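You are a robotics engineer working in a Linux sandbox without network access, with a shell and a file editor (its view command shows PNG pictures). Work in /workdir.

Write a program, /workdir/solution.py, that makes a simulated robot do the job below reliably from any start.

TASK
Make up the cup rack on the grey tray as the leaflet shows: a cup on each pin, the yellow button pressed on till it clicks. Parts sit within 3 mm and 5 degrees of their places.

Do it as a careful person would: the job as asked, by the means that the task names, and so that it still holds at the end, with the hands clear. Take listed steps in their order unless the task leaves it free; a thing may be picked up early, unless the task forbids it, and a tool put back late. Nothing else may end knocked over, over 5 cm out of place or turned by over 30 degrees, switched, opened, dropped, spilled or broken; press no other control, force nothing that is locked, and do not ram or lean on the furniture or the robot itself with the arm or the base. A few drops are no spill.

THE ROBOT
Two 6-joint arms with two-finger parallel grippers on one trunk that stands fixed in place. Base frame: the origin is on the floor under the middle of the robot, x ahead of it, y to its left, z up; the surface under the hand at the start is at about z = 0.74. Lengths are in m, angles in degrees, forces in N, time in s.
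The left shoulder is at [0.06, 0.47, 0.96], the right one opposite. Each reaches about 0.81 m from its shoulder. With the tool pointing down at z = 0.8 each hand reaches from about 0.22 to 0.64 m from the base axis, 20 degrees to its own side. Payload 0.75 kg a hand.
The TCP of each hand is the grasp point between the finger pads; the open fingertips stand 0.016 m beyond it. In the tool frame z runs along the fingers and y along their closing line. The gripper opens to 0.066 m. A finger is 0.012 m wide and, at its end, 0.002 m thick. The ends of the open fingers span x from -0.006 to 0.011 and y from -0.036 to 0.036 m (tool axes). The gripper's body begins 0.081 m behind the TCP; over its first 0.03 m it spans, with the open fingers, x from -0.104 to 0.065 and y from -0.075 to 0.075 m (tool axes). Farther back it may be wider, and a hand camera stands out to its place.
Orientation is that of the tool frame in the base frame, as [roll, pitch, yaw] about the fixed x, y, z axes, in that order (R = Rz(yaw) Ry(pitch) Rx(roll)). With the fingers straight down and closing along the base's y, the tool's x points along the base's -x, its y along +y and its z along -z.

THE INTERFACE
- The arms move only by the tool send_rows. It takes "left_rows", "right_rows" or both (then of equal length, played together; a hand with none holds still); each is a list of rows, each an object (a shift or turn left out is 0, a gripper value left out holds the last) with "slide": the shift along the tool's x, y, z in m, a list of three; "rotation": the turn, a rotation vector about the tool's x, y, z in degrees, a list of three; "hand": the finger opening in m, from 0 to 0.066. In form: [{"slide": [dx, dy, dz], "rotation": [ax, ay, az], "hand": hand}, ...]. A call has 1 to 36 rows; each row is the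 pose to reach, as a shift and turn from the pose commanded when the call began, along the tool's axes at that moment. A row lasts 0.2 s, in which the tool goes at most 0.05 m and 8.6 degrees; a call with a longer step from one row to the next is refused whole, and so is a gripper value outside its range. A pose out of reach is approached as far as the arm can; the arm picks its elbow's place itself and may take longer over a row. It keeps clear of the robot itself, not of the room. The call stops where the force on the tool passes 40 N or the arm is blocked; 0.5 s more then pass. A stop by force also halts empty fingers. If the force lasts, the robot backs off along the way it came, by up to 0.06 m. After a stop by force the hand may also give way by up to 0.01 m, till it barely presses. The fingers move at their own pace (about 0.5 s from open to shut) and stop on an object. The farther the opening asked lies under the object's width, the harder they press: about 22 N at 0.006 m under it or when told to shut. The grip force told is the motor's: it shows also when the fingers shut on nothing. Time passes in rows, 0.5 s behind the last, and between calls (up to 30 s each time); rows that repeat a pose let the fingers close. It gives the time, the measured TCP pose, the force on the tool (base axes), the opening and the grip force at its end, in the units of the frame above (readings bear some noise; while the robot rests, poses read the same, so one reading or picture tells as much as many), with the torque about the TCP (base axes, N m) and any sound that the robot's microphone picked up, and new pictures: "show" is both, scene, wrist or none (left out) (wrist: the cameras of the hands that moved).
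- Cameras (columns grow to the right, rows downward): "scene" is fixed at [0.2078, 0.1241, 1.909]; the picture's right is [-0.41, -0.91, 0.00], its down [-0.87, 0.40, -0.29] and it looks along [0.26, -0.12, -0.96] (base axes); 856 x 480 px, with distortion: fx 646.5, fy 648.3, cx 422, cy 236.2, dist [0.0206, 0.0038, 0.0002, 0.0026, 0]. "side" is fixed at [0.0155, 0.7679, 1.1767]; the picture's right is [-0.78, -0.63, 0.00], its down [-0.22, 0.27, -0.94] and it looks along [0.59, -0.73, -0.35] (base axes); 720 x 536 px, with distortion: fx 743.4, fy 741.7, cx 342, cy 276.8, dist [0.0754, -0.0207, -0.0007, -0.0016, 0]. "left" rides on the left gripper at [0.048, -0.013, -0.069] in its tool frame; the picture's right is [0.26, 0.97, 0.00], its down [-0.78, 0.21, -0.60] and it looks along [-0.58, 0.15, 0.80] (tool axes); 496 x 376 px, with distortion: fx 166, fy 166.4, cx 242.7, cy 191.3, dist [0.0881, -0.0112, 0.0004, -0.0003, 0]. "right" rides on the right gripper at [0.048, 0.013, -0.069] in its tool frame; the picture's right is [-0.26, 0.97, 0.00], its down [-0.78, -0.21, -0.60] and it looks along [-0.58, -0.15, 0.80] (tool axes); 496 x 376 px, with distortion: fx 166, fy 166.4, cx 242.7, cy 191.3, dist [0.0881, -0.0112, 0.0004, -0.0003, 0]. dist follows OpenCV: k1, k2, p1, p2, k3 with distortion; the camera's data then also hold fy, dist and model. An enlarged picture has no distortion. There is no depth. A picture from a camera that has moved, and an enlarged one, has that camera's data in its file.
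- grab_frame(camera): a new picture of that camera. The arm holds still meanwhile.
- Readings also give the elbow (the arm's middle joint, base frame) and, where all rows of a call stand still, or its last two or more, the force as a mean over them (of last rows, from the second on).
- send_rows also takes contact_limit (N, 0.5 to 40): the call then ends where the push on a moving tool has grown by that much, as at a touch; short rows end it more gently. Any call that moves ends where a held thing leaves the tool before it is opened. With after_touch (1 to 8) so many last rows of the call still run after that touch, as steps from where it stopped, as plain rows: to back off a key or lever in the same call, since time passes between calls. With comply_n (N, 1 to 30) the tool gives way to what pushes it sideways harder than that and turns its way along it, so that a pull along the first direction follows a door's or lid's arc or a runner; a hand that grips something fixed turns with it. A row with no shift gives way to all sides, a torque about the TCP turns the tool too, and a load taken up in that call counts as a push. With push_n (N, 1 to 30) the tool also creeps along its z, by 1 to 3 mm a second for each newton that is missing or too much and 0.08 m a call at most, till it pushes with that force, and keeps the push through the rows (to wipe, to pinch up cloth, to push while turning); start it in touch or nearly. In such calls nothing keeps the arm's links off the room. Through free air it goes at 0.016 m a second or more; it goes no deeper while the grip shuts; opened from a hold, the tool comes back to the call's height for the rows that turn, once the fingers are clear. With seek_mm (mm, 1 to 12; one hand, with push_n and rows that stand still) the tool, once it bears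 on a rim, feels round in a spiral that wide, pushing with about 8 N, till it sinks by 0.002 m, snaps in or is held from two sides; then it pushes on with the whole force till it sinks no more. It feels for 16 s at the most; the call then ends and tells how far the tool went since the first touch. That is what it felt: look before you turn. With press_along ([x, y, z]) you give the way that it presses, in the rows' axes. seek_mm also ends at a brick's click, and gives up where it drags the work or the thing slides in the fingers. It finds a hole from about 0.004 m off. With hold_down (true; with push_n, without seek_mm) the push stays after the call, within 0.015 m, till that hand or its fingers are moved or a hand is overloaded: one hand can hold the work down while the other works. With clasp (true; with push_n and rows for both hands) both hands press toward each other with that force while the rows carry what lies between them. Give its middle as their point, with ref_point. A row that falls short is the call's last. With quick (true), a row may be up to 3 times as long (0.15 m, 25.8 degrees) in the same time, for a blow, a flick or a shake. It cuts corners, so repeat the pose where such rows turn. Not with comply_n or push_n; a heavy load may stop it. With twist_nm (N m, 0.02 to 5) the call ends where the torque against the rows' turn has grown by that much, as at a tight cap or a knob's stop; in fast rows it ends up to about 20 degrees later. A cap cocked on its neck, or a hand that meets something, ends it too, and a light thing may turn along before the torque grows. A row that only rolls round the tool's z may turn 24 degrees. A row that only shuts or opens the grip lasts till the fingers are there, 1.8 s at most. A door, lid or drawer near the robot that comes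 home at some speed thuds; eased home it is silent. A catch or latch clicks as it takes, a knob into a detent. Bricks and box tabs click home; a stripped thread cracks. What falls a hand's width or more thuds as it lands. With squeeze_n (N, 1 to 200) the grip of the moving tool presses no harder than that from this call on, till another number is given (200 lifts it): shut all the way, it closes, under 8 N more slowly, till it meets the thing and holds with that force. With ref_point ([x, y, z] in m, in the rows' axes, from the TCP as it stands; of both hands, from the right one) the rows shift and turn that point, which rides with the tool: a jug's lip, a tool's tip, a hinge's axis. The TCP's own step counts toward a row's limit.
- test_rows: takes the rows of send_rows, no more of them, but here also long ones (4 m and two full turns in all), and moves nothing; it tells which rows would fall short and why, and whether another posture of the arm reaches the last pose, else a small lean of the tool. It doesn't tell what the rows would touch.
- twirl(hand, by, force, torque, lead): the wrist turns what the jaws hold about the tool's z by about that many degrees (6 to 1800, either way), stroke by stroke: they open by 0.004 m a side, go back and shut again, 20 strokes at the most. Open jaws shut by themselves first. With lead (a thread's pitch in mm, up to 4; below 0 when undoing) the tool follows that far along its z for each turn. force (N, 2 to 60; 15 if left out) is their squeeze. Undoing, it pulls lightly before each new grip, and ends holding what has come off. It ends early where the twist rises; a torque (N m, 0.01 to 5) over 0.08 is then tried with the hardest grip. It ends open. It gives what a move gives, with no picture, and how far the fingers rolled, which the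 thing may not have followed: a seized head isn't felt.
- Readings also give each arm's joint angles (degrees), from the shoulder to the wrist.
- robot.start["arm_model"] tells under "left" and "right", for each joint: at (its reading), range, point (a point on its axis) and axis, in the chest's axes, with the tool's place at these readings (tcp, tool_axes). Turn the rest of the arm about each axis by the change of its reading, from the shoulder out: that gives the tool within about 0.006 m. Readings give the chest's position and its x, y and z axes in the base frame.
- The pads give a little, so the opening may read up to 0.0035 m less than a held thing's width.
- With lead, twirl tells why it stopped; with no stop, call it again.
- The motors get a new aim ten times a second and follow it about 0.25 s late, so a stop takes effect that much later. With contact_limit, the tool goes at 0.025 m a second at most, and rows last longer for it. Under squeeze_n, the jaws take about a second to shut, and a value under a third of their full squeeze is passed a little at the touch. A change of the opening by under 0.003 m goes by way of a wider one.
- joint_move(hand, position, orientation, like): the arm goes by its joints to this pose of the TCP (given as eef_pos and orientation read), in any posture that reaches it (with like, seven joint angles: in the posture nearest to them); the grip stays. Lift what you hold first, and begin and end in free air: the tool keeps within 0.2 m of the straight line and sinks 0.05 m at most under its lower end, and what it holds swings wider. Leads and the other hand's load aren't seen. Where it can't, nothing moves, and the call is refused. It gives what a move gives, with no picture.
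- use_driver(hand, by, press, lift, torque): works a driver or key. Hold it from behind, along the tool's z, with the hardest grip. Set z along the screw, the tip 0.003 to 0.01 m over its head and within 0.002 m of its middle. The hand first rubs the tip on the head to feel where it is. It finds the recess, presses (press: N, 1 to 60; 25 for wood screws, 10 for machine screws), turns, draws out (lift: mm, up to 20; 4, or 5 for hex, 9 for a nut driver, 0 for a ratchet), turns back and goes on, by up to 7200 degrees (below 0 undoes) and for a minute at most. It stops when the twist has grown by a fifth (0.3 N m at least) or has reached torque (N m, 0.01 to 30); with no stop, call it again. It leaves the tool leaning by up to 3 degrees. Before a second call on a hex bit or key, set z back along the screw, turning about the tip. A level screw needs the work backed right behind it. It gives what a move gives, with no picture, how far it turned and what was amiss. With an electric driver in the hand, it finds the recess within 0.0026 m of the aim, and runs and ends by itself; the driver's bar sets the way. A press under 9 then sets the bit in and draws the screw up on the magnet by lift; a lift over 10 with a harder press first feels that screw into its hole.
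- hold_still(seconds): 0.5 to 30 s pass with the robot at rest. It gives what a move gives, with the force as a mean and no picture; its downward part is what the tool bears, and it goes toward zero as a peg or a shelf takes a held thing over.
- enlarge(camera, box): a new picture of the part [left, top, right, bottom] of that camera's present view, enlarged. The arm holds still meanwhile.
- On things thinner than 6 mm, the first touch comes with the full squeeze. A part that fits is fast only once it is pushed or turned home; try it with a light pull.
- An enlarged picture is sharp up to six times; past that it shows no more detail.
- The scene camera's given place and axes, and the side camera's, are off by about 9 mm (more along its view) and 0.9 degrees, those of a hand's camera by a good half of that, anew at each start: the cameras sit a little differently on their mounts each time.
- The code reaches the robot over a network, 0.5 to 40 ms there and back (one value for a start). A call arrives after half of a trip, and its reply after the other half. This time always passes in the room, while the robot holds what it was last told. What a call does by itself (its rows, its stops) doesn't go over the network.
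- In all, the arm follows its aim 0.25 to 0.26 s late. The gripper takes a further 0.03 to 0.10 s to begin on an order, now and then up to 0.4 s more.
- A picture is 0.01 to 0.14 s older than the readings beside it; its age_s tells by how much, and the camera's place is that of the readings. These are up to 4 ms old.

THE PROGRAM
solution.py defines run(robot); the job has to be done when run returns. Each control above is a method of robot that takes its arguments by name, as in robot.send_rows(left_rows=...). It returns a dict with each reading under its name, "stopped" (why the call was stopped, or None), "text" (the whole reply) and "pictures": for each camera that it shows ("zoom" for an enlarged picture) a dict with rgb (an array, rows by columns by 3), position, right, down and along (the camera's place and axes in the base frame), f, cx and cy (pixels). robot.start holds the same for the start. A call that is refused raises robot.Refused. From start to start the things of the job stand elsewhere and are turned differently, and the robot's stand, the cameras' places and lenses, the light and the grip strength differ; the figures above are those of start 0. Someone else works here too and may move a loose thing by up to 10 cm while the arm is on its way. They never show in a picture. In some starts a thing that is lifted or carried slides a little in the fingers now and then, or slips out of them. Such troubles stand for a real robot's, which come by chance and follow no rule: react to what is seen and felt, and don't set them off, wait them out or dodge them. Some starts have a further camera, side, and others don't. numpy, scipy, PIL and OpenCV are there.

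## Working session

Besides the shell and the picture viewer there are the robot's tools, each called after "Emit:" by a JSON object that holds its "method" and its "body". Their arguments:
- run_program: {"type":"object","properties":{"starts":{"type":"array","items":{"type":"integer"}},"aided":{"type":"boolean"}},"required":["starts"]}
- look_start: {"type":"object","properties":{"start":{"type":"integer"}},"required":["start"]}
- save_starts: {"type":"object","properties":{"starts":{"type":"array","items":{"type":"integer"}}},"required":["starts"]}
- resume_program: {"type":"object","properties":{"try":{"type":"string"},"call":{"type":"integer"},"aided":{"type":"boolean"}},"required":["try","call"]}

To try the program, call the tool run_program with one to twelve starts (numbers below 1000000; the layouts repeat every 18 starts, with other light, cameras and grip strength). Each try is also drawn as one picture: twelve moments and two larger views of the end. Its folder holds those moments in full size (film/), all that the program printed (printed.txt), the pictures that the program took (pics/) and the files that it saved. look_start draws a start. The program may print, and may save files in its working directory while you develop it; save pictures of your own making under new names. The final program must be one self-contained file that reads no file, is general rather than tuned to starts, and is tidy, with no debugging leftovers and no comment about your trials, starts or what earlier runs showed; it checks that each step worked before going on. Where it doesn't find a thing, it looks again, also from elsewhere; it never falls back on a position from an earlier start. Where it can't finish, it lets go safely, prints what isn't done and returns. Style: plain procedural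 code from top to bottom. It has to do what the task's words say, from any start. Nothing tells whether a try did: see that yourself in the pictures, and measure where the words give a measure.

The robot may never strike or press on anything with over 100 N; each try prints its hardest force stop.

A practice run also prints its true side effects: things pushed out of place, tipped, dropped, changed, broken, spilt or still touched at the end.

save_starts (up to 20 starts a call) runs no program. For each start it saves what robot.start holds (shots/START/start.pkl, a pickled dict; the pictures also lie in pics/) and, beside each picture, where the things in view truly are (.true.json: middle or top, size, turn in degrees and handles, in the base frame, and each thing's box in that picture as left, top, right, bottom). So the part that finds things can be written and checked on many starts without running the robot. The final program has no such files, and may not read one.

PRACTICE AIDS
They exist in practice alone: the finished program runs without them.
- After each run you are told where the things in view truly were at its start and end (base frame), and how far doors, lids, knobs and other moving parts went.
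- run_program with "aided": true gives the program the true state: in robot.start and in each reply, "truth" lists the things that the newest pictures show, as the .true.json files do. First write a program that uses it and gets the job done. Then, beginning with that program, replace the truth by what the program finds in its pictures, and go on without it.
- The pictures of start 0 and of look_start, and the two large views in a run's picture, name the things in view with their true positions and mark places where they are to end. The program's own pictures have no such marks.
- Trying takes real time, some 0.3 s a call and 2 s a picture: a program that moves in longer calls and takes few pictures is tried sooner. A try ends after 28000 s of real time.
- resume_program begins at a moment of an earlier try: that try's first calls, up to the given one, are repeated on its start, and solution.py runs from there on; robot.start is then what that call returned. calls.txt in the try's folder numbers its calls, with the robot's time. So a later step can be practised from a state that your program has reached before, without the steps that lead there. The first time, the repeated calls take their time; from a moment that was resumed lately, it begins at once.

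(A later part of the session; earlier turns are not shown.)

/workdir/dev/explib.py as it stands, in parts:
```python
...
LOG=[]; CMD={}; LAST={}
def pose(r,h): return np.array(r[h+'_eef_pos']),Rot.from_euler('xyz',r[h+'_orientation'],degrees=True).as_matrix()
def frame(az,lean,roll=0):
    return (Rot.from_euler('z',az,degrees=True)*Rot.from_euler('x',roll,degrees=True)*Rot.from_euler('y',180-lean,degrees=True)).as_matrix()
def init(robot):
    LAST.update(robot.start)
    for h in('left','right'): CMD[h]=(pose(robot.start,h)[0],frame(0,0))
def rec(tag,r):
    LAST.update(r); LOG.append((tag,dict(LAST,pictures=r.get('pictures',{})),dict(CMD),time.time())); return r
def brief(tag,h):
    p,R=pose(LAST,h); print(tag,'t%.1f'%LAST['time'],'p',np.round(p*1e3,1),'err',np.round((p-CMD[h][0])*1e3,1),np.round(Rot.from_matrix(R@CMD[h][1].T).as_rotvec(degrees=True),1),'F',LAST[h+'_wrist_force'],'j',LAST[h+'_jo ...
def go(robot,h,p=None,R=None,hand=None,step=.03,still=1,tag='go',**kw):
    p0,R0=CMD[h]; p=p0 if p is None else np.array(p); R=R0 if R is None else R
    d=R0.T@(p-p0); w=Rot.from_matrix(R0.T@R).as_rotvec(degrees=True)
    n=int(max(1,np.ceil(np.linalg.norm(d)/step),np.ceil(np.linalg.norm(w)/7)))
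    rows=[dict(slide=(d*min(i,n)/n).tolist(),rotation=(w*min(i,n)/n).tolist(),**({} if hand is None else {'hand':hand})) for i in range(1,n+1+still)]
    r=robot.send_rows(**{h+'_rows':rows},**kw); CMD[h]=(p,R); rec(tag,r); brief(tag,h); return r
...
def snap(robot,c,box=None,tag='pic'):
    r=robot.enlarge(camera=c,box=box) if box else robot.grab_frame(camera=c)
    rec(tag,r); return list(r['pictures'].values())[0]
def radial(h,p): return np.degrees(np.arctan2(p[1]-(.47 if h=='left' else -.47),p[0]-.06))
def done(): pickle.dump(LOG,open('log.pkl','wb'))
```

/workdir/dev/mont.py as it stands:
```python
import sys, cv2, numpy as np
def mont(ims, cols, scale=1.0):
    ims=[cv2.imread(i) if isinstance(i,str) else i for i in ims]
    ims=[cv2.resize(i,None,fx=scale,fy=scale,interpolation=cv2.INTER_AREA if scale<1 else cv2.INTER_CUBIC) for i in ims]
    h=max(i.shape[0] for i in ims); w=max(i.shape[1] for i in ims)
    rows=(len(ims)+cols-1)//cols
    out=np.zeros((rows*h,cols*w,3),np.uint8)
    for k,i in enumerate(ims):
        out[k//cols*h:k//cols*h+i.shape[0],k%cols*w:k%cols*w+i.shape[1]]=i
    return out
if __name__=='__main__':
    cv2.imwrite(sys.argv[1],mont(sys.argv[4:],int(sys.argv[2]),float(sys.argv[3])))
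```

View /workdir/dev/a.png

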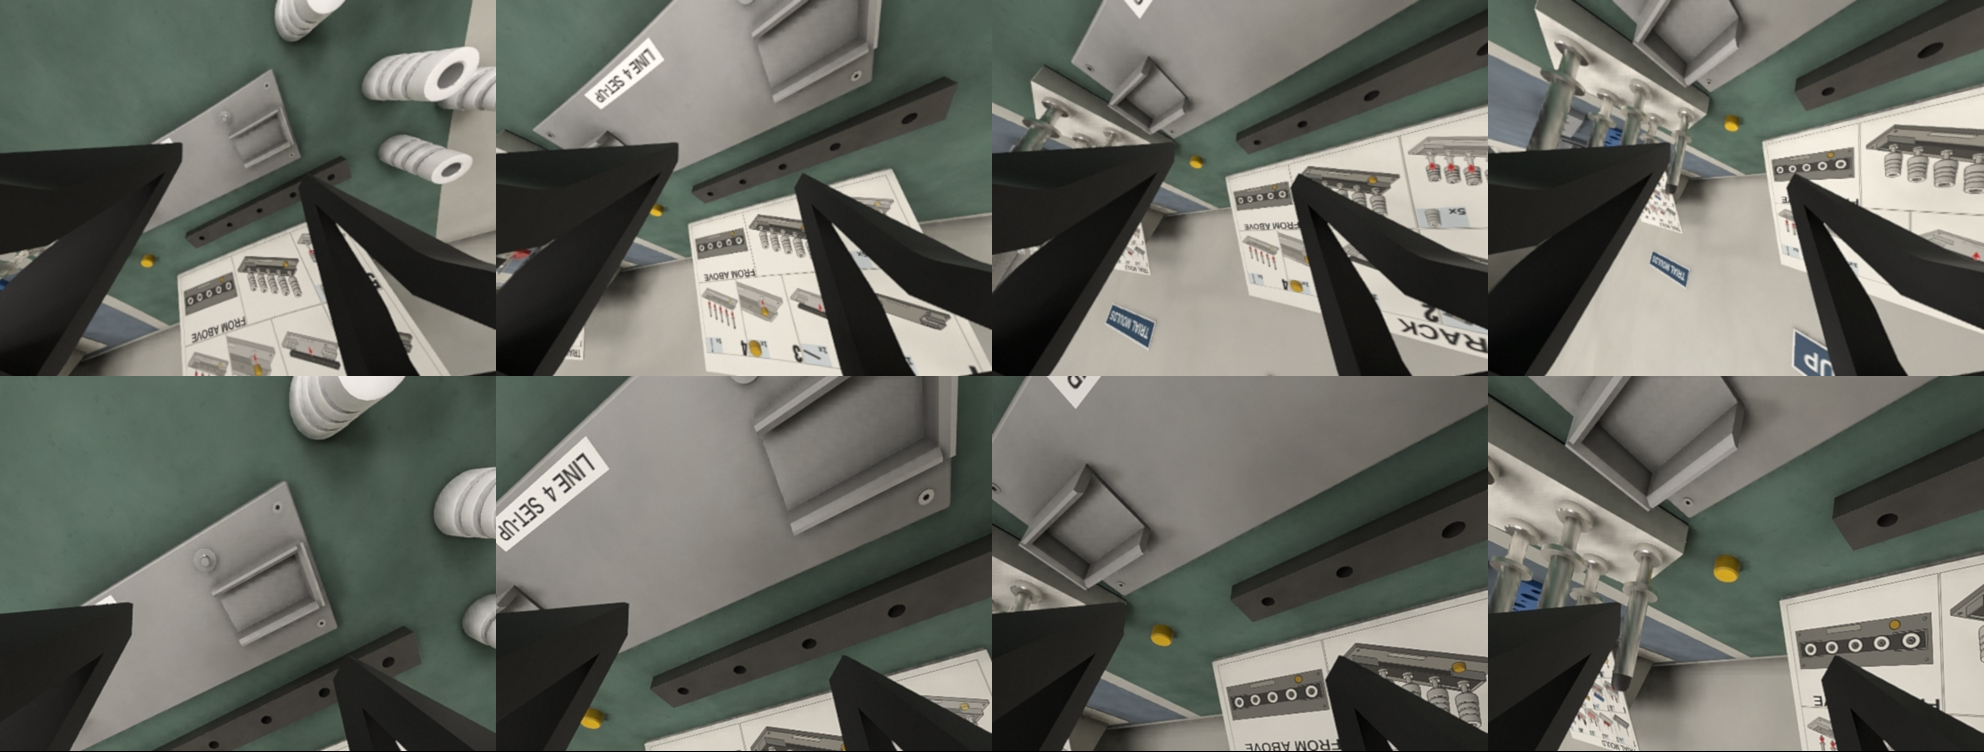

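View /workdir/dev/b.png

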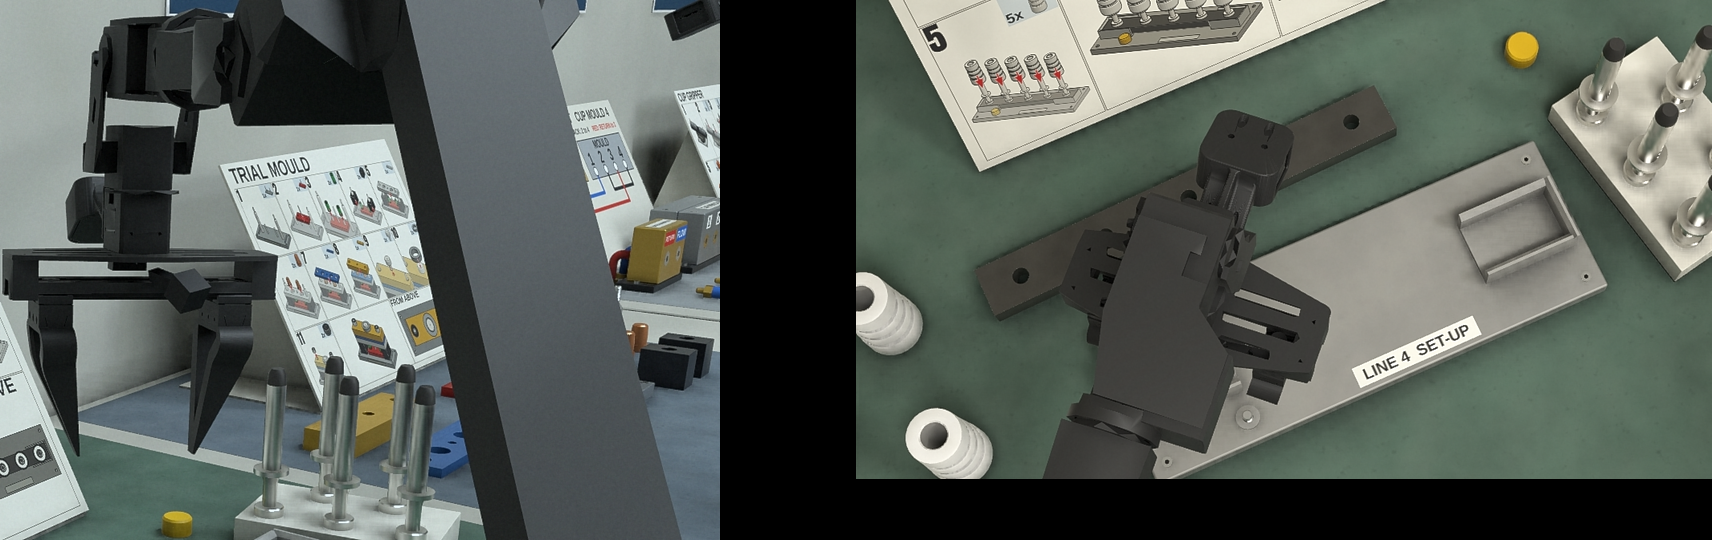

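```bash
cd /workdir; python3 - <<'E'
s=open('dev/explib.py').read()
s=s.replace("def brief(tag,h):\n    p,R=pose(LAST,h); print(","OUT=[]\ndef say(*a): OUT.append(' '.join(map(str,a)))\ndef brief(tag,h):\n    p,R=pose(LAST,h); say(")
s=s.replace("def done(): pickle.dump(LOG,open('log.pkl','wb'))","def done(): pickle.dump(LOG,open('log.pkl','wb')); open('out.txt','w').write('\\n'.join(OUT)+'\\n')")
s+='''
SH={'left':np.array([.06,.47,.96]),'right':np.array([.06,-.47,.96])}
UP,FO,TL,OFF=np.hypot(.06,.3),.3,.1997,np.arctan2(.06,.3)
def fk(h,q):
    q=np.radians(q); A=Rot.from_euler('z',q[0]).as_matrix(); B=Rot.from_euler('ZYZYZ'[:2],[q[0],q[1]+q[2]]).as_matrix()
    R=B@Rot.from_euler('ZYZ',q[3:]).as_matrix()
    return SH[h]+A@[UP*np.sin(q[1]+OFF),0,UP*np.cos(q[1]+OFF)]+FO*B[:,2]+TL*R[:,2],R
def ik(h,p,R):
    w=p-TL*R[:,2]-SH[h]; az=np.arctan2(w[1],w[0]); r=np.hypot(*w[:2]); d=np.hypot(r,w[2])
    bend=np.arccos((d*d-UP*UP-FO*FO)/(2*UP*FO)); u=np.arctan2(r,w[2])-np.arctan2(FO*np.sin(bend),UP+FO*np.cos(bend))
    B=Rot.from_euler('ZY',[az,u+bend]).as_matrix()
    return np.degrees([az,u-OFF,bend+OFF,*Rot.from_matrix(B.T@R).as_euler('ZYZ')])
'''
open('dev/explib.py','w').write(s)
E
cat dev/explib.py - > solution.py <<'E'
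def run(robot):
    init(robot); h='left'
    p=np.array([.33,.36,1.0])
    for az in (-50,40,130):
        go(robot,h,p,frame(az,0),tag='shape'); snap(robot,'side',[130,0,530,300])
    go(robot,h,p,frame(-50,0),hand=.016,still=4,tag='shape'); snap(robot,'side',[130,0,530,300]); snap(robot,h)
    go(robot,h,p,hand=.0,still=4,tag='shape'); snap(robot,h)
    go(robot,h,p,hand=.04,still=4,tag='shape'); snap(robot,h)
    p=np.array([.45,.07,.88]); R=frame(radial(h,p),15); go(robot,h,p,R,hand=.066); q=ik(h,p,R)
    seq=np.r_[np.arange(1,9),np.arange(7,-9,-1),np.arange(-7,9),np.arange(7,-1,-1)]*.2
    for s in seq:
        go(robot,h,*fk(h,q+s*np.array([1,1,-1,1,1,1])),tag='hyst',show='wrist')
    for i in range(3): rec('hold',robot.hold_still(seconds=2)); brief('hold',h)
    rng=np.random.default_rng(0)
    for h,sg in (('left',1),('right',-1)):
        for i in range(14):
            while 1:
                p=np.array([rng.uniform(.33,.46),sg*rng.uniform(-.03,.2),rng.uniform(.93,1.02)]); R=frame(radial(h,p)+rng.uniform(-40,40),rng.uniform(0,25))
                q=ik(h,p,R)
                if np.isfinite(q).all() and q[2]>35: break
            if i==0 and h=='right': go(robot,h,[.33,-.3,1.05],frame(0,0))
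            go(robot,h,p,R,tag='rand',show='wrist')
        go(robot,h,[.3,sg*.4,1.05],frame(0,0))
    done()
E
```

```text
(no output)
```

Emit:
{"method": "run_program", "body": {"starts": [0]}}

```text
start 0: the program crashed; ended at 78 s after 67 calls; force stops 0; side effects: none; picture: runs/006_start0/film.png
truly, at the start (base frame, m): rack bar middle [0.618, 0.09, 0.749], turned -88.0 degrees; mandrel pin middle [0.433, -0.244, 0.824], turned -79.0 degrees; trimmed cup middle [0.619, 0.333, 0.784], turned -4.0 degrees; mandrel pin middle [0.492, -0.233, 0.824], turned -79.0 degrees; trimmed cup middle [0.392, 0.236, 0.784], turned -3.0 degrees; mandrel pin middle [0.551, -0.222, 0.824], turned -79.0 degrees; trimmed cup middle [0.505, 0.319, 0.784], turned 114.0 degrees; mandrel pin middle [0.473, -0.297, 0.824], turned -79.0 degrees; trimmed cup middle [0.401, 0.347, 0.784], turned 14.0 degrees; mandrel pin middle [0.532, -0.286, 0.824], turned -79.0 degrees; trimmed cup middle [0.569, 0.407, 0.784], turned 164.0 degrees; lot button middle [0.629, -0.202, 0.748], turned -2.0 degrees; grey set-up tray middle [0.488, 0.01, 0.761], turned -90.0 degrees; mould base middle [0.488, -0.83, 0.805], turned -90.0 degrees; core plate middle [0.443, -0.58, 0.749], turned -90.0 degrees; stripper plate middle [0.538, -0.58, 0.745], turned -90.0 degrees
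truly, at the end (base frame, m): rack bar middle [0.618, 0.09, 0.749], turned -88.0 degrees; mandrel pin middle [0.433, -0.244, 0.824], turned -79.0 degrees; trimmed cup middle [0.619, 0.333, 0.784], turned -4.0 degrees; mandrel pin middle [0.492, -0.233, 0.824], turned -79.0 degrees; trimmed cup middle [0.392, 0.236, 0.784], turned -3.0 degrees; mandrel pin middle [0.551, -0.222, 0.824], turned -79.0 degrees; trimmed cup middle [0.505, 0.319, 0.784], turned 114.0 degrees; mandrel pin middle [0.473, -0.297, 0.824], turned -79.0 degrees; trimmed cup middle [0.401, 0.347, 0.784], turned 14.0 degrees; mandrel pin middle [0.532, -0.286, 0.824], turned -79.0 degrees; trimmed cup middle [0.569, 0.407, 0.784], turned 164.0 degrees; lot button middle [0.629, -0.202, 0.748], turned -2.0 degrees; grey set-up tray middle [0.488, 0.01, 0.761], turned -90.0 degrees; mould base middle [0.488, -0.83, 0.805], turned -90.0 degrees; core plate middle [0.443, -0.58, 0.749], turned -90.0 degrees; leaflet middle [0.809, 0.021, 0.873], turned -89.0 degrees
solution.py:40: RuntimeWarning: invalid value encountered in arccos
  bend=np.arccos((d*d-UP*UP-FO*FO)/(2*UP*FO)); u=np.arctan2(r,w[2])-np.arctan2(FO*np.sin(bend),UP+FO*np.cos(bend))
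  r = _umath_linalg.det(a, signature=signature)
Traceback (most recent call last):
  File "solution.py", line 61, in run
    q=ik(h,p,R)
  File "solution.py", line 42, in ik
    return np.degrees([az,u-OFF,bend+OFF,*Rot.from_matrix(B.T@R).as_euler('ZYZ')])
                                          ~~~~~~~~~~~~~~~^^^^^^^
  File "scipy/spatial/transform/_rotation.pyx", line 1159, in scipy.spatial.transform._rotation.Rotation.from_matrix
numpy.linalg.LinAlgError: SVD did not converge
```

```bash
cd /workdir; python3 - <<'E'
import pickle,sys,cv2
sys.path.insert(0,'dev')
from mont import mont
from explib import *
np.set_printoptions(precision=2,suppress=True,linewidth=200)
L=pickle.load(open('runs/006_start0/log.pkl','rb'))
P=[(t,list(r['pictures'].values())[0]) for t,r,c,_ in L if r['pictures']]
ims=[p['rgb'][:,:,::-1] for t,p in P[:7]]
cv2.imwrite('dev/a.png',mont(ims[:4]+ims[4:6],3,.9))
for t,r,c,_ in L:
    if t in('hyst','hold'):
        qc=ik('left',*c['left']); q=ik('left',*pose(r,'left')); print(t,qc-ik('left',*L[14][2]['left']),q-qc,r['left_wrist_force'])
print(q,r['left_joint angles'])
E
```

```text
Traceback (most recent call last):
  File "<stdin>", line 6, in <module>
FileNotFoundError: [Errno 2] No such file or directory: 'runs/006_start0/log.pkl'
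```

View /workdir/dev/a.png

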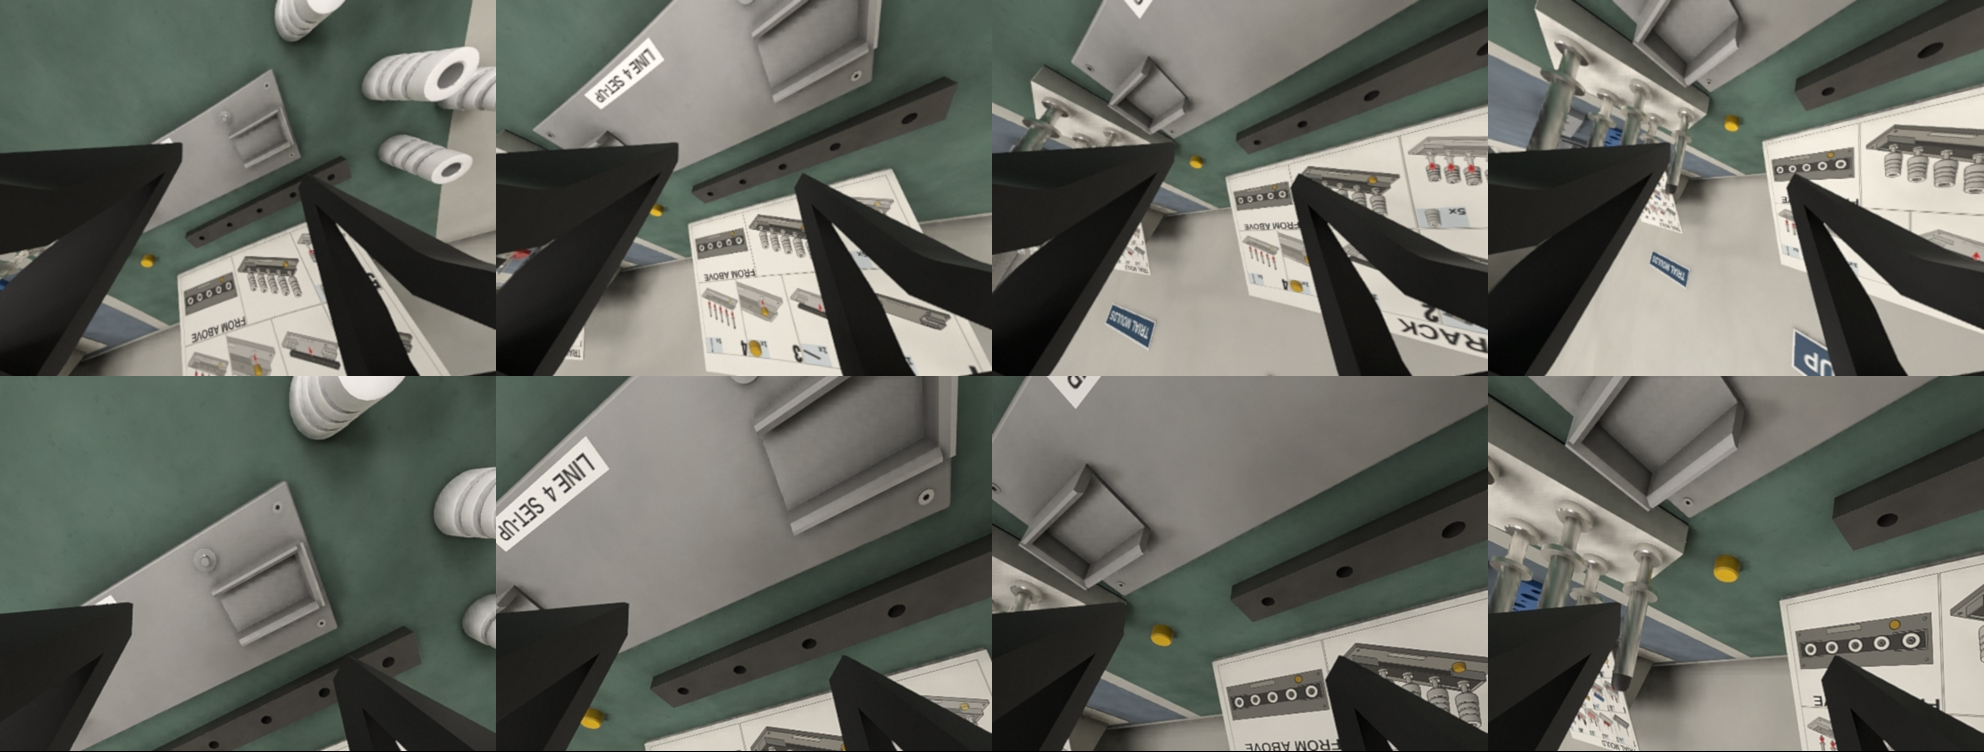

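```bash
cd /workdir; sed -i 's|bend=np.arccos((d\*d-UP\*UP-FO\*FO)/(2\*UP\*FO))|bend=np.arccos(min(1,(d*d-UP*UP-FO*FO)/(2*UP*FO)))|' dev/explib.py solution.py
cat >> solution.py <<'E'
_run=run
def run(robot):
    try: _run(robot)
    finally: done()
E
```

```text
(no output)
```

Emit:
{"method": "run_program", "body": {"starts": [0]}}

```text
start 0: the program ran to its end; ended at 138 s after 96 calls; force stops 0; side effects: none; picture: runs/007_start0/film.png
truly, at the start (base frame, m): rack bar middle [0.618, 0.09, 0.749], turned -88.0 degrees; mandrel pin middle [0.433, -0.244, 0.824], turned -79.0 degrees; trimmed cup middle [0.619, 0.333, 0.784], turned -4.0 degrees; mandrel pin middle [0.492, -0.233, 0.824], turned -79.0 degrees; trimmed cup middle [0.392, 0.236, 0.784], turned -3.0 degrees; mandrel pin middle [0.551, -0.222, 0.824], turned -79.0 degrees; trimmed cup middle [0.505, 0.319, 0.784], turned 114.0 degrees; mandrel pin middle [0.473, -0.297, 0.824], turned -79.0 degrees; trimmed cup middle [0.401, 0.347, 0.784], turned 14.0 degrees; mandrel pin middle [0.532, -0.286, 0.824], turned -79.0 degrees; trimmed cup middle [0.569, 0.407, 0.784], turned 164.0 degrees; lot button middle [0.629, -0.202, 0.748], turned -2.0 degrees; grey set-up tray middle [0.488, 0.01, 0.761], turned -90.0 degrees; mould base middle [0.488, -0.83, 0.805], turned -90.0 degrees; core plate middle [0.443, -0.58, 0.749], turned -90.0 degrees; stripper plate middle [0.538, -0.58, 0.745], turned -90.0 degrees
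truly, at the end (base frame, m): rack bar middle [0.618, 0.09, 0.749], turned -88.0 degrees; mandrel pin middle [0.433, -0.244, 0.824], turned -79.0 degrees; trimmed cup middle [0.619, 0.333, 0.784], turned -4.0 degrees; mandrel pin middle [0.492, -0.233, 0.824], turned -79.0 degrees; trimmed cup middle [0.392, 0.236, 0.784], turned -3.0 degrees; mandrel pin middle [0.551, -0.222, 0.824], turned -79.0 degrees; trimmed cup middle [0.505, 0.319, 0.784], turned 114.0 degrees; mandrel pin middle [0.473, -0.297, 0.824], turned -79.0 degrees; trimmed cup middle [0.401, 0.347, 0.784], turned 14.0 degrees; mandrel pin middle [0.532, -0.286, 0.824], turned -79.0 degrees; trimmed cup middle [0.569, 0.407, 0.784], turned 164.0 degrees; lot button middle [0.629, -0.202, 0.748], turned -2.0 degrees; core plate middle [0.443, -0.58, 0.749], turned -90.0 degrees; pin block middle [0.497, -0.262, 0.755], turned -79.0 degrees; stripper plate middle [0.538, -0.58, 0.745], turned -90.0 degrees
```

```bash
cd /workdir; python3 - <<'E'
import pickle,sys,cv2
sys.path.insert(0,'dev')
from mont import mont
from explib import *
np.set_printoptions(precision=2,suppress=True,linewidth=200)
L=pickle.load(open('runs/007_start0/log.pkl','rb'))
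P=[(t,list(r['pictures'].values())[0]) for t,r,c,_ in L if r['pictures']]
ims=[p['rgb'][:,:,::-1] for t,p in P[:7]]
cv2.imwrite('dev/a.png',mont(ims[:4]+ims[4:6],3,.9))
q0=None
for t,r,c,_ in L:
    if t in('hyst','hold'):
        qc=ik('left',*c['left']); q=ik('left',*pose(r,'left')); q0=qc-.2 if q0 is None else q0; print(t,round((qc-q0)[0],1),q-qc)
print(q,r['left_joint angles'])
E
```

```text
hyst 0.2 [ 0.17  0.12 -0.5  -0.29  1.57  0.57]
hyst 0.4 [-0.01  0.27 -0.47 -0.19  1.7   0.43]
hyst 0.6 [-0.17  0.08 -0.25 -0.37  1.47  0.16]
hyst 0.8 [-0.28 -0.12 -0.05 -0.15  1.05 -0.07]
hyst 1.0 [-0.29 -0.04  0.06 -0.16  1.16 -0.19]
hyst 1.2 [-0.19  0.34 -0.52 -0.19  1.66 -0.17]
hyst 1.4 [-0.37  0.16 -0.34 -0.08  1.43  0.07]
hyst 1.6 [-0.19  0.01 -0.19 -0.26  1.13  0.23]
hyst 1.4 [-0.02  0.17 -0.3   0.06  1.27  0.34]
hyst 1.2 [ 0.2   0.43 -0.38 -0.07  1.2   0.63]
hyst 1.0 [ 0.25  0.64 -0.16 -0.18  0.98  0.84]
hyst 0.8 [ 0.16  0.82 -0.33  0.09  1.17  0.71]
hyst 0.6 [ 0.21  0.98 -0.29  0.1   1.    0.38]
hyst 0.4 [ 0.1   1.21 -0.61  0.27  1.48  0.3 ]
hyst 0.2 [ 0.27  1.41 -0.8  -0.16  1.6   0.5 ]
hyst 0.0 [ 0.11  1.63 -1.07  0.09  1.84  0.52]
hyst -0.2 [ 0.25  1.31 -0.29 -0.04  1.08  0.35]
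hyst -0.4 [ 0.06  1.47 -0.52  0.14  1.35  0.19]
hyst -0.6 [ 0.18  1.55 -0.65  0.09  1.19  0.15]
hyst -0.8 [ 0.16  1.65 -0.79  0.3   1.33  0.33]
hyst -1.0 [ 0.25  1.68 -1.04 -0.13  1.65  0.57]
hyst -1.2 [ 0.31  1.51 -0.8  -0.22  1.36  0.71]
hyst -1.4 [ 0.28  1.59 -0.84  0.02  1.52  0.77]
hyst -1.6 [ 0.12  1.7  -1.06  0.24  1.72  0.51]
hyst -1.4 [-0.07  1.38 -0.69  0.03  1.58  0.32]
hyst -1.2 [-0.26  1.14 -0.38 -0.17  1.2   0.13]
hyst -1.0 [-0.33  0.97 -0.23 -0.17  1.13 -0.06]
hyst -0.8 [-0.26  0.72  0.01 -0.18  0.94 -0.19]
hyst -0.6 [-0.39  0.45 -0.27 -0.01  1.71 -0.25]
hyst -0.4 [-0.18  0.27 -0.08 -0.18  1.4  -0.16]
hyst -0.2 [-0.23  0.09 -0.08 -0.08  1.59  0.1 ]
hyst 0.0 [-0.1  -0.16  0.17 -0.26  1.3   0.22]
hyst 0.2 [-0.28 -0.15  0.15  0.05  1.2   0.05]
hyst 0.4 [-0.2   0.33 -0.62  0.03  1.79 -0.07]
hyst 0.6 [-0.22  0.16 -0.47 -0.1   1.31 -0.13]
hyst 0.8 [-0.37  0.21 -0.48 -0.1   1.56 -0.28]
hyst 1.0 [-0.29  0.08 -0.34 -0.3   1.65 -0.  ]
hyst 1.2 [-0.37  0.03 -0.25 -0.07  1.57  0.18]
hyst 1.4 [-0.29 -0.12 -0.11 -0.18  1.19  0.  ]
hyst 1.6 [-0.3  -0.05  0.05 -0.29  1.25 -0.05]
hyst 1.4 [-0.09  0.13 -0.12 -0.09  1.44  0.16]
hyst 1.2 [ 0.08  0.36 -0.36 -0.19  1.57  0.29]
hyst 1.0 [ 0.2   0.61 -0.71  0.03  1.87  0.4 ]
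hyst 0.8 [ 0.14  0.83 -0.76  0.16  1.3   0.37]
hyst 0.6 [ 0.12  0.98 -0.69  0.1   1.39  0.4 ]
hyst 0.4 [ 0.1   1.2  -0.87  0.33  1.56  0.45]
hyst 0.2 [ 0.16  1.44 -0.5  -0.17  1.16  0.11]
hyst 0.0 [ 0.14  1.51 -0.56  0.04  1.34  0.29]
hold 0.0 [ 0.12  1.41 -0.43  0.04  1.23  0.27]
hold 0.0 [ 0.11  1.39 -0.45  0.05  1.25  0.25]
hold 0.0 [ 0.09  1.36 -0.45  0.02  1.29  0.34]
[-45.64  36.83  72.87   0.02  57.5    0.34] [16.9, -20.2, 0.0, 111.6, 0.0, 89.4, 16.7]
```

```bash
cd /workdir; python3 - <<'E'
import pickle,sys,cv2
sys.path.insert(0,'dev')
from explib import *
np.set_printoptions(precision=2,suppress=True,linewidth=200)
L=pickle.load(open('runs/007_start0/log.pkl','rb'))
S=pickle.load(open('shots/0/start.pkl','rb'))
p0,R0=pose(S,'left'); D=R0@frame(0,0).T
def jr(r,h):
    j=np.array(r[h+'_joint angles'])[[0,1,3,4,5,6]]; return j*([-1,1,1,-1,1,-1] if h=='left' else 1)
for t,r,c,_ in L[:60]:
    if t in('hyst','hold','shape'):
        p,R=c['left']; qc=ik('left',p0+D@(p-p0),D@R); q=ik('left',*pose(r,'left')); print(t,round(qc[0],1),jr(r,'left')-qc,q-jr(r,'left'))
E
```

```text
shape -22.5 [ 0.16  0.5  -0.06 -0.67 -0.37  0.28] [-0.02 -0.12  0.07  0.07 -0.06 -0.14]
shape -22.5 [ 0.26  0.2   0.14 -0.67 -0.37  0.98] [-0.03 -0.09  0.14 -0.01 -0.02 -0.03]
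shape -22.5 [ 0.26  0.2   0.14 -0.77 -0.27  0.98] [ 0.03 -0.06  0.1   0.05  0.03 -0.06]
shape -22.5 [ 0.36  0.1   0.14 -0.77 -0.17  0.38] [ 0.   -0.06  0.15 -0.01 -0.12  0.02]
shape -22.5 [ 0.36  0.1   0.14 -0.77 -0.07  0.38] [-0.05 -0.06  0.15  0.04 -0.13 -0.04]
shape -22.5 [ 0.36  0.1   0.14 -0.77 -0.27  0.38] [-0.02 -0.09  0.17  0.03 -0.13 -0.01]
hyst -45.6 [ 0.16  0.09 -0.56 -0.48  0.56  0.48] [ 0.04 -0.21  0.22  0.01 -0.11 -0.03]
hyst -45.4 [-0.03  0.09 -0.36 -0.38  0.57  0.28] [ 0.06 -0.06  0.04  0.01  0.01  0.03]
hyst -45.2 [-0.13 -0.11 -0.16 -0.59  0.37  0.08] [ 0.   -0.05  0.06  0.03 -0.02 -0.04]
hyst -45.0 [-0.23 -0.31  0.03 -0.29 -0.03 -0.12] [-0.   -0.04  0.07 -0.05 -0.03 -0.07]
hyst -44.8 [-0.23 -0.2   0.13 -0.29  0.08 -0.33] [-0.02 -0.07  0.07 -0.06 -0.02  0.01]
hyst -44.6 [-0.13  0.2  -0.47 -0.4   0.58 -0.23] [-0.02 -0.09  0.09  0.01 -0.02 -0.07]
hyst -44.4 [-0.33 -0.   -0.38 -0.3   0.48  0.07] [ 0.   -0.07  0.17  0.02 -0.15 -0.13]
hyst -44.2 [-0.13 -0.1  -0.18 -0.5   0.09  0.17] [-0.02 -0.12  0.12  0.04 -0.06 -0.07]
hyst -44.4 [ 0.07  0.1  -0.38 -0.2   0.38  0.37] [-0.05 -0.16  0.22  0.06 -0.22 -0.16]
hyst -44.6 [ 0.27  0.3  -0.37 -0.2   0.18  0.47] [-0.03 -0.1   0.14 -0.07 -0.09  0.03]
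hyst -44.8 [ 0.27  0.5  -0.07 -0.29 -0.12  0.67] [ 0.02 -0.09  0.06 -0.08 -0.    0.04]
hyst -45.0 [ 0.17  0.69 -0.27 -0.09  0.07  0.68] [ 0.03 -0.1   0.09 -0.01 -0.01 -0.09]
hyst -45.2 [ 0.27  0.89 -0.36 -0.09  0.07  0.28] [-0.01 -0.15  0.22  0.   -0.19 -0.02]
hyst -45.4 [ 0.17  1.09 -0.56  0.12  0.47  0.28] [-0.03 -0.12  0.11 -0.03 -0.1  -0.1 ]
hyst -45.6 [ 0.36  1.29 -0.76 -0.38  0.56  0.48] [-0.05 -0.12  0.11  0.04 -0.09 -0.1 ]
hyst -45.8 [ 0.16  1.39 -0.95 -0.18  0.76  0.59] [-0.02  0.    0.04  0.09 -0.05 -0.18]
hyst -46.0 [ 0.26  1.19 -0.45 -0.18  0.16  0.19] [ 0.02 -0.12  0.32 -0.04 -0.2   0.05]
hyst -46.2 [ 0.06  1.39 -0.55  0.03  0.35 -0.01] [ 0.04 -0.16  0.19 -0.06 -0.14  0.09]
hyst -46.4 [ 0.26  1.39 -0.54 -0.17  0.15  0.19] [-0.05 -0.08  0.07  0.09 -0.1  -0.15]
hyst -46.6 [ 0.26  1.48 -0.74  0.03  0.35  0.4 ] [-0.07 -0.08  0.13  0.1  -0.15 -0.17]
hyst -46.8 [ 0.26  1.48 -0.94 -0.27  0.64  0.5 ] [ 0.02 -0.05  0.07 -0.03 -0.14 -0.03]
hyst -47.0 [ 0.36  1.38 -0.73 -0.36  0.34  0.7 ] [-0.01 -0.11  0.12 -0.02 -0.13 -0.09]
hyst -47.2 [ 0.36  1.48 -0.83 -0.16  0.44  0.7 ] [-0.04 -0.13  0.17  0.02 -0.06 -0.03]
hyst -47.4 [ 0.16  1.58 -1.03  0.14  0.63  0.41] [-0.01 -0.13  0.16 -0.06 -0.07  0.01]
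hyst -47.2 [-0.04  1.18 -0.63 -0.06  0.44  0.2 ] [ 0.01 -0.05  0.12 -0.07 -0.    0.02]
hyst -47.0 [-0.24  0.98 -0.33 -0.26  0.14  0.  ] [ 0.02 -0.09  0.14 -0.07 -0.09  0.03]
hyst -46.8 [-0.34  0.78 -0.14 -0.37 -0.06 -0.1 ] [ 0.04 -0.06  0.09  0.03  0.04 -0.06]
hyst -46.6 [-0.24  0.58  0.16 -0.37 -0.15 -0.2 ] [ 0.02 -0.1   0.03  0.02 -0.05 -0.09]
hyst -46.4 [-0.34  0.29 -0.24 -0.17  0.55 -0.31] [-0.01 -0.08  0.14 -0.01  0.03 -0.05]
hyst -46.2 [-0.14  0.09 -0.05 -0.37  0.35 -0.31] [-0.   -0.05  0.13  0.02 -0.09  0.04]
hyst -46.0 [-0.14 -0.11 -0.05 -0.28  0.56  0.09] [-0.06 -0.04  0.13  0.02 -0.09 -0.1 ]
hyst -45.8 [-0.04 -0.31  0.15 -0.48  0.26  0.19] [-0.02 -0.09  0.18  0.04 -0.09 -0.08]
hyst -45.6 [-0.24 -0.31  0.14 -0.18  0.16 -0.02] [-0.01 -0.08  0.16  0.05 -0.09 -0.05]
hyst -45.4 [-0.23  0.19 -0.56 -0.08  0.67 -0.12] [ 0.07 -0.1   0.1  -0.07  0.   -0.07]
hyst -45.2 [-0.13 -0.01 -0.36 -0.39  0.27 -0.12] [-0.05 -0.07  0.04  0.1  -0.08 -0.13]
hyst -45.0 [-0.33  0.09 -0.47 -0.29  0.47 -0.32] [ 0.   -0.11  0.13  0.   -0.03 -0.08]
hyst -44.8 [-0.23 -0.1  -0.37 -0.49  0.58 -0.13] [-0.01 -0.05  0.17 -0.   -0.04 -0.  ]
hyst -44.6 [-0.33 -0.1  -0.27 -0.2   0.58 -0.03] [ 0.   -0.09  0.17 -0.07 -0.11  0.08]
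hyst -44.4 [-0.23 -0.2  -0.08 -0.4   0.18 -0.03] [-0.02 -0.15  0.11  0.02 -0.09 -0.1 ]
hyst -44.2 [-0.23 -0.2   0.02 -0.5   0.19 -0.23] [-0.03 -0.08  0.17  0.01 -0.03  0.05]
hyst -44.4 [-0.03 -0.   -0.18 -0.2   0.48 -0.03] [-0.02 -0.09  0.19 -0.09 -0.15  0.06]
hyst -44.6 [ 0.17  0.2  -0.37 -0.4   0.58  0.17] [-0.04 -0.07  0.15  0.01 -0.12 -0.01]
hyst -44.8 [ 0.27  0.5  -0.67 -0.19  0.78  0.37] [-0.03 -0.12  0.1   0.03 -0.02 -0.1 ]
hyst -45.0 [ 0.17  0.69 -0.67 -0.09  0.27  0.38] [ 0.02 -0.09  0.05  0.06 -0.08 -0.13]
hyst -45.2 [ 0.17  0.89 -0.66 -0.09  0.37  0.38] [-0.   -0.14  0.12 -0.   -0.1  -0.1 ]
hyst -45.4 [ 0.17  1.09 -0.86  0.12  0.57  0.48] [-0.03 -0.13  0.14  0.03 -0.12 -0.15]
```

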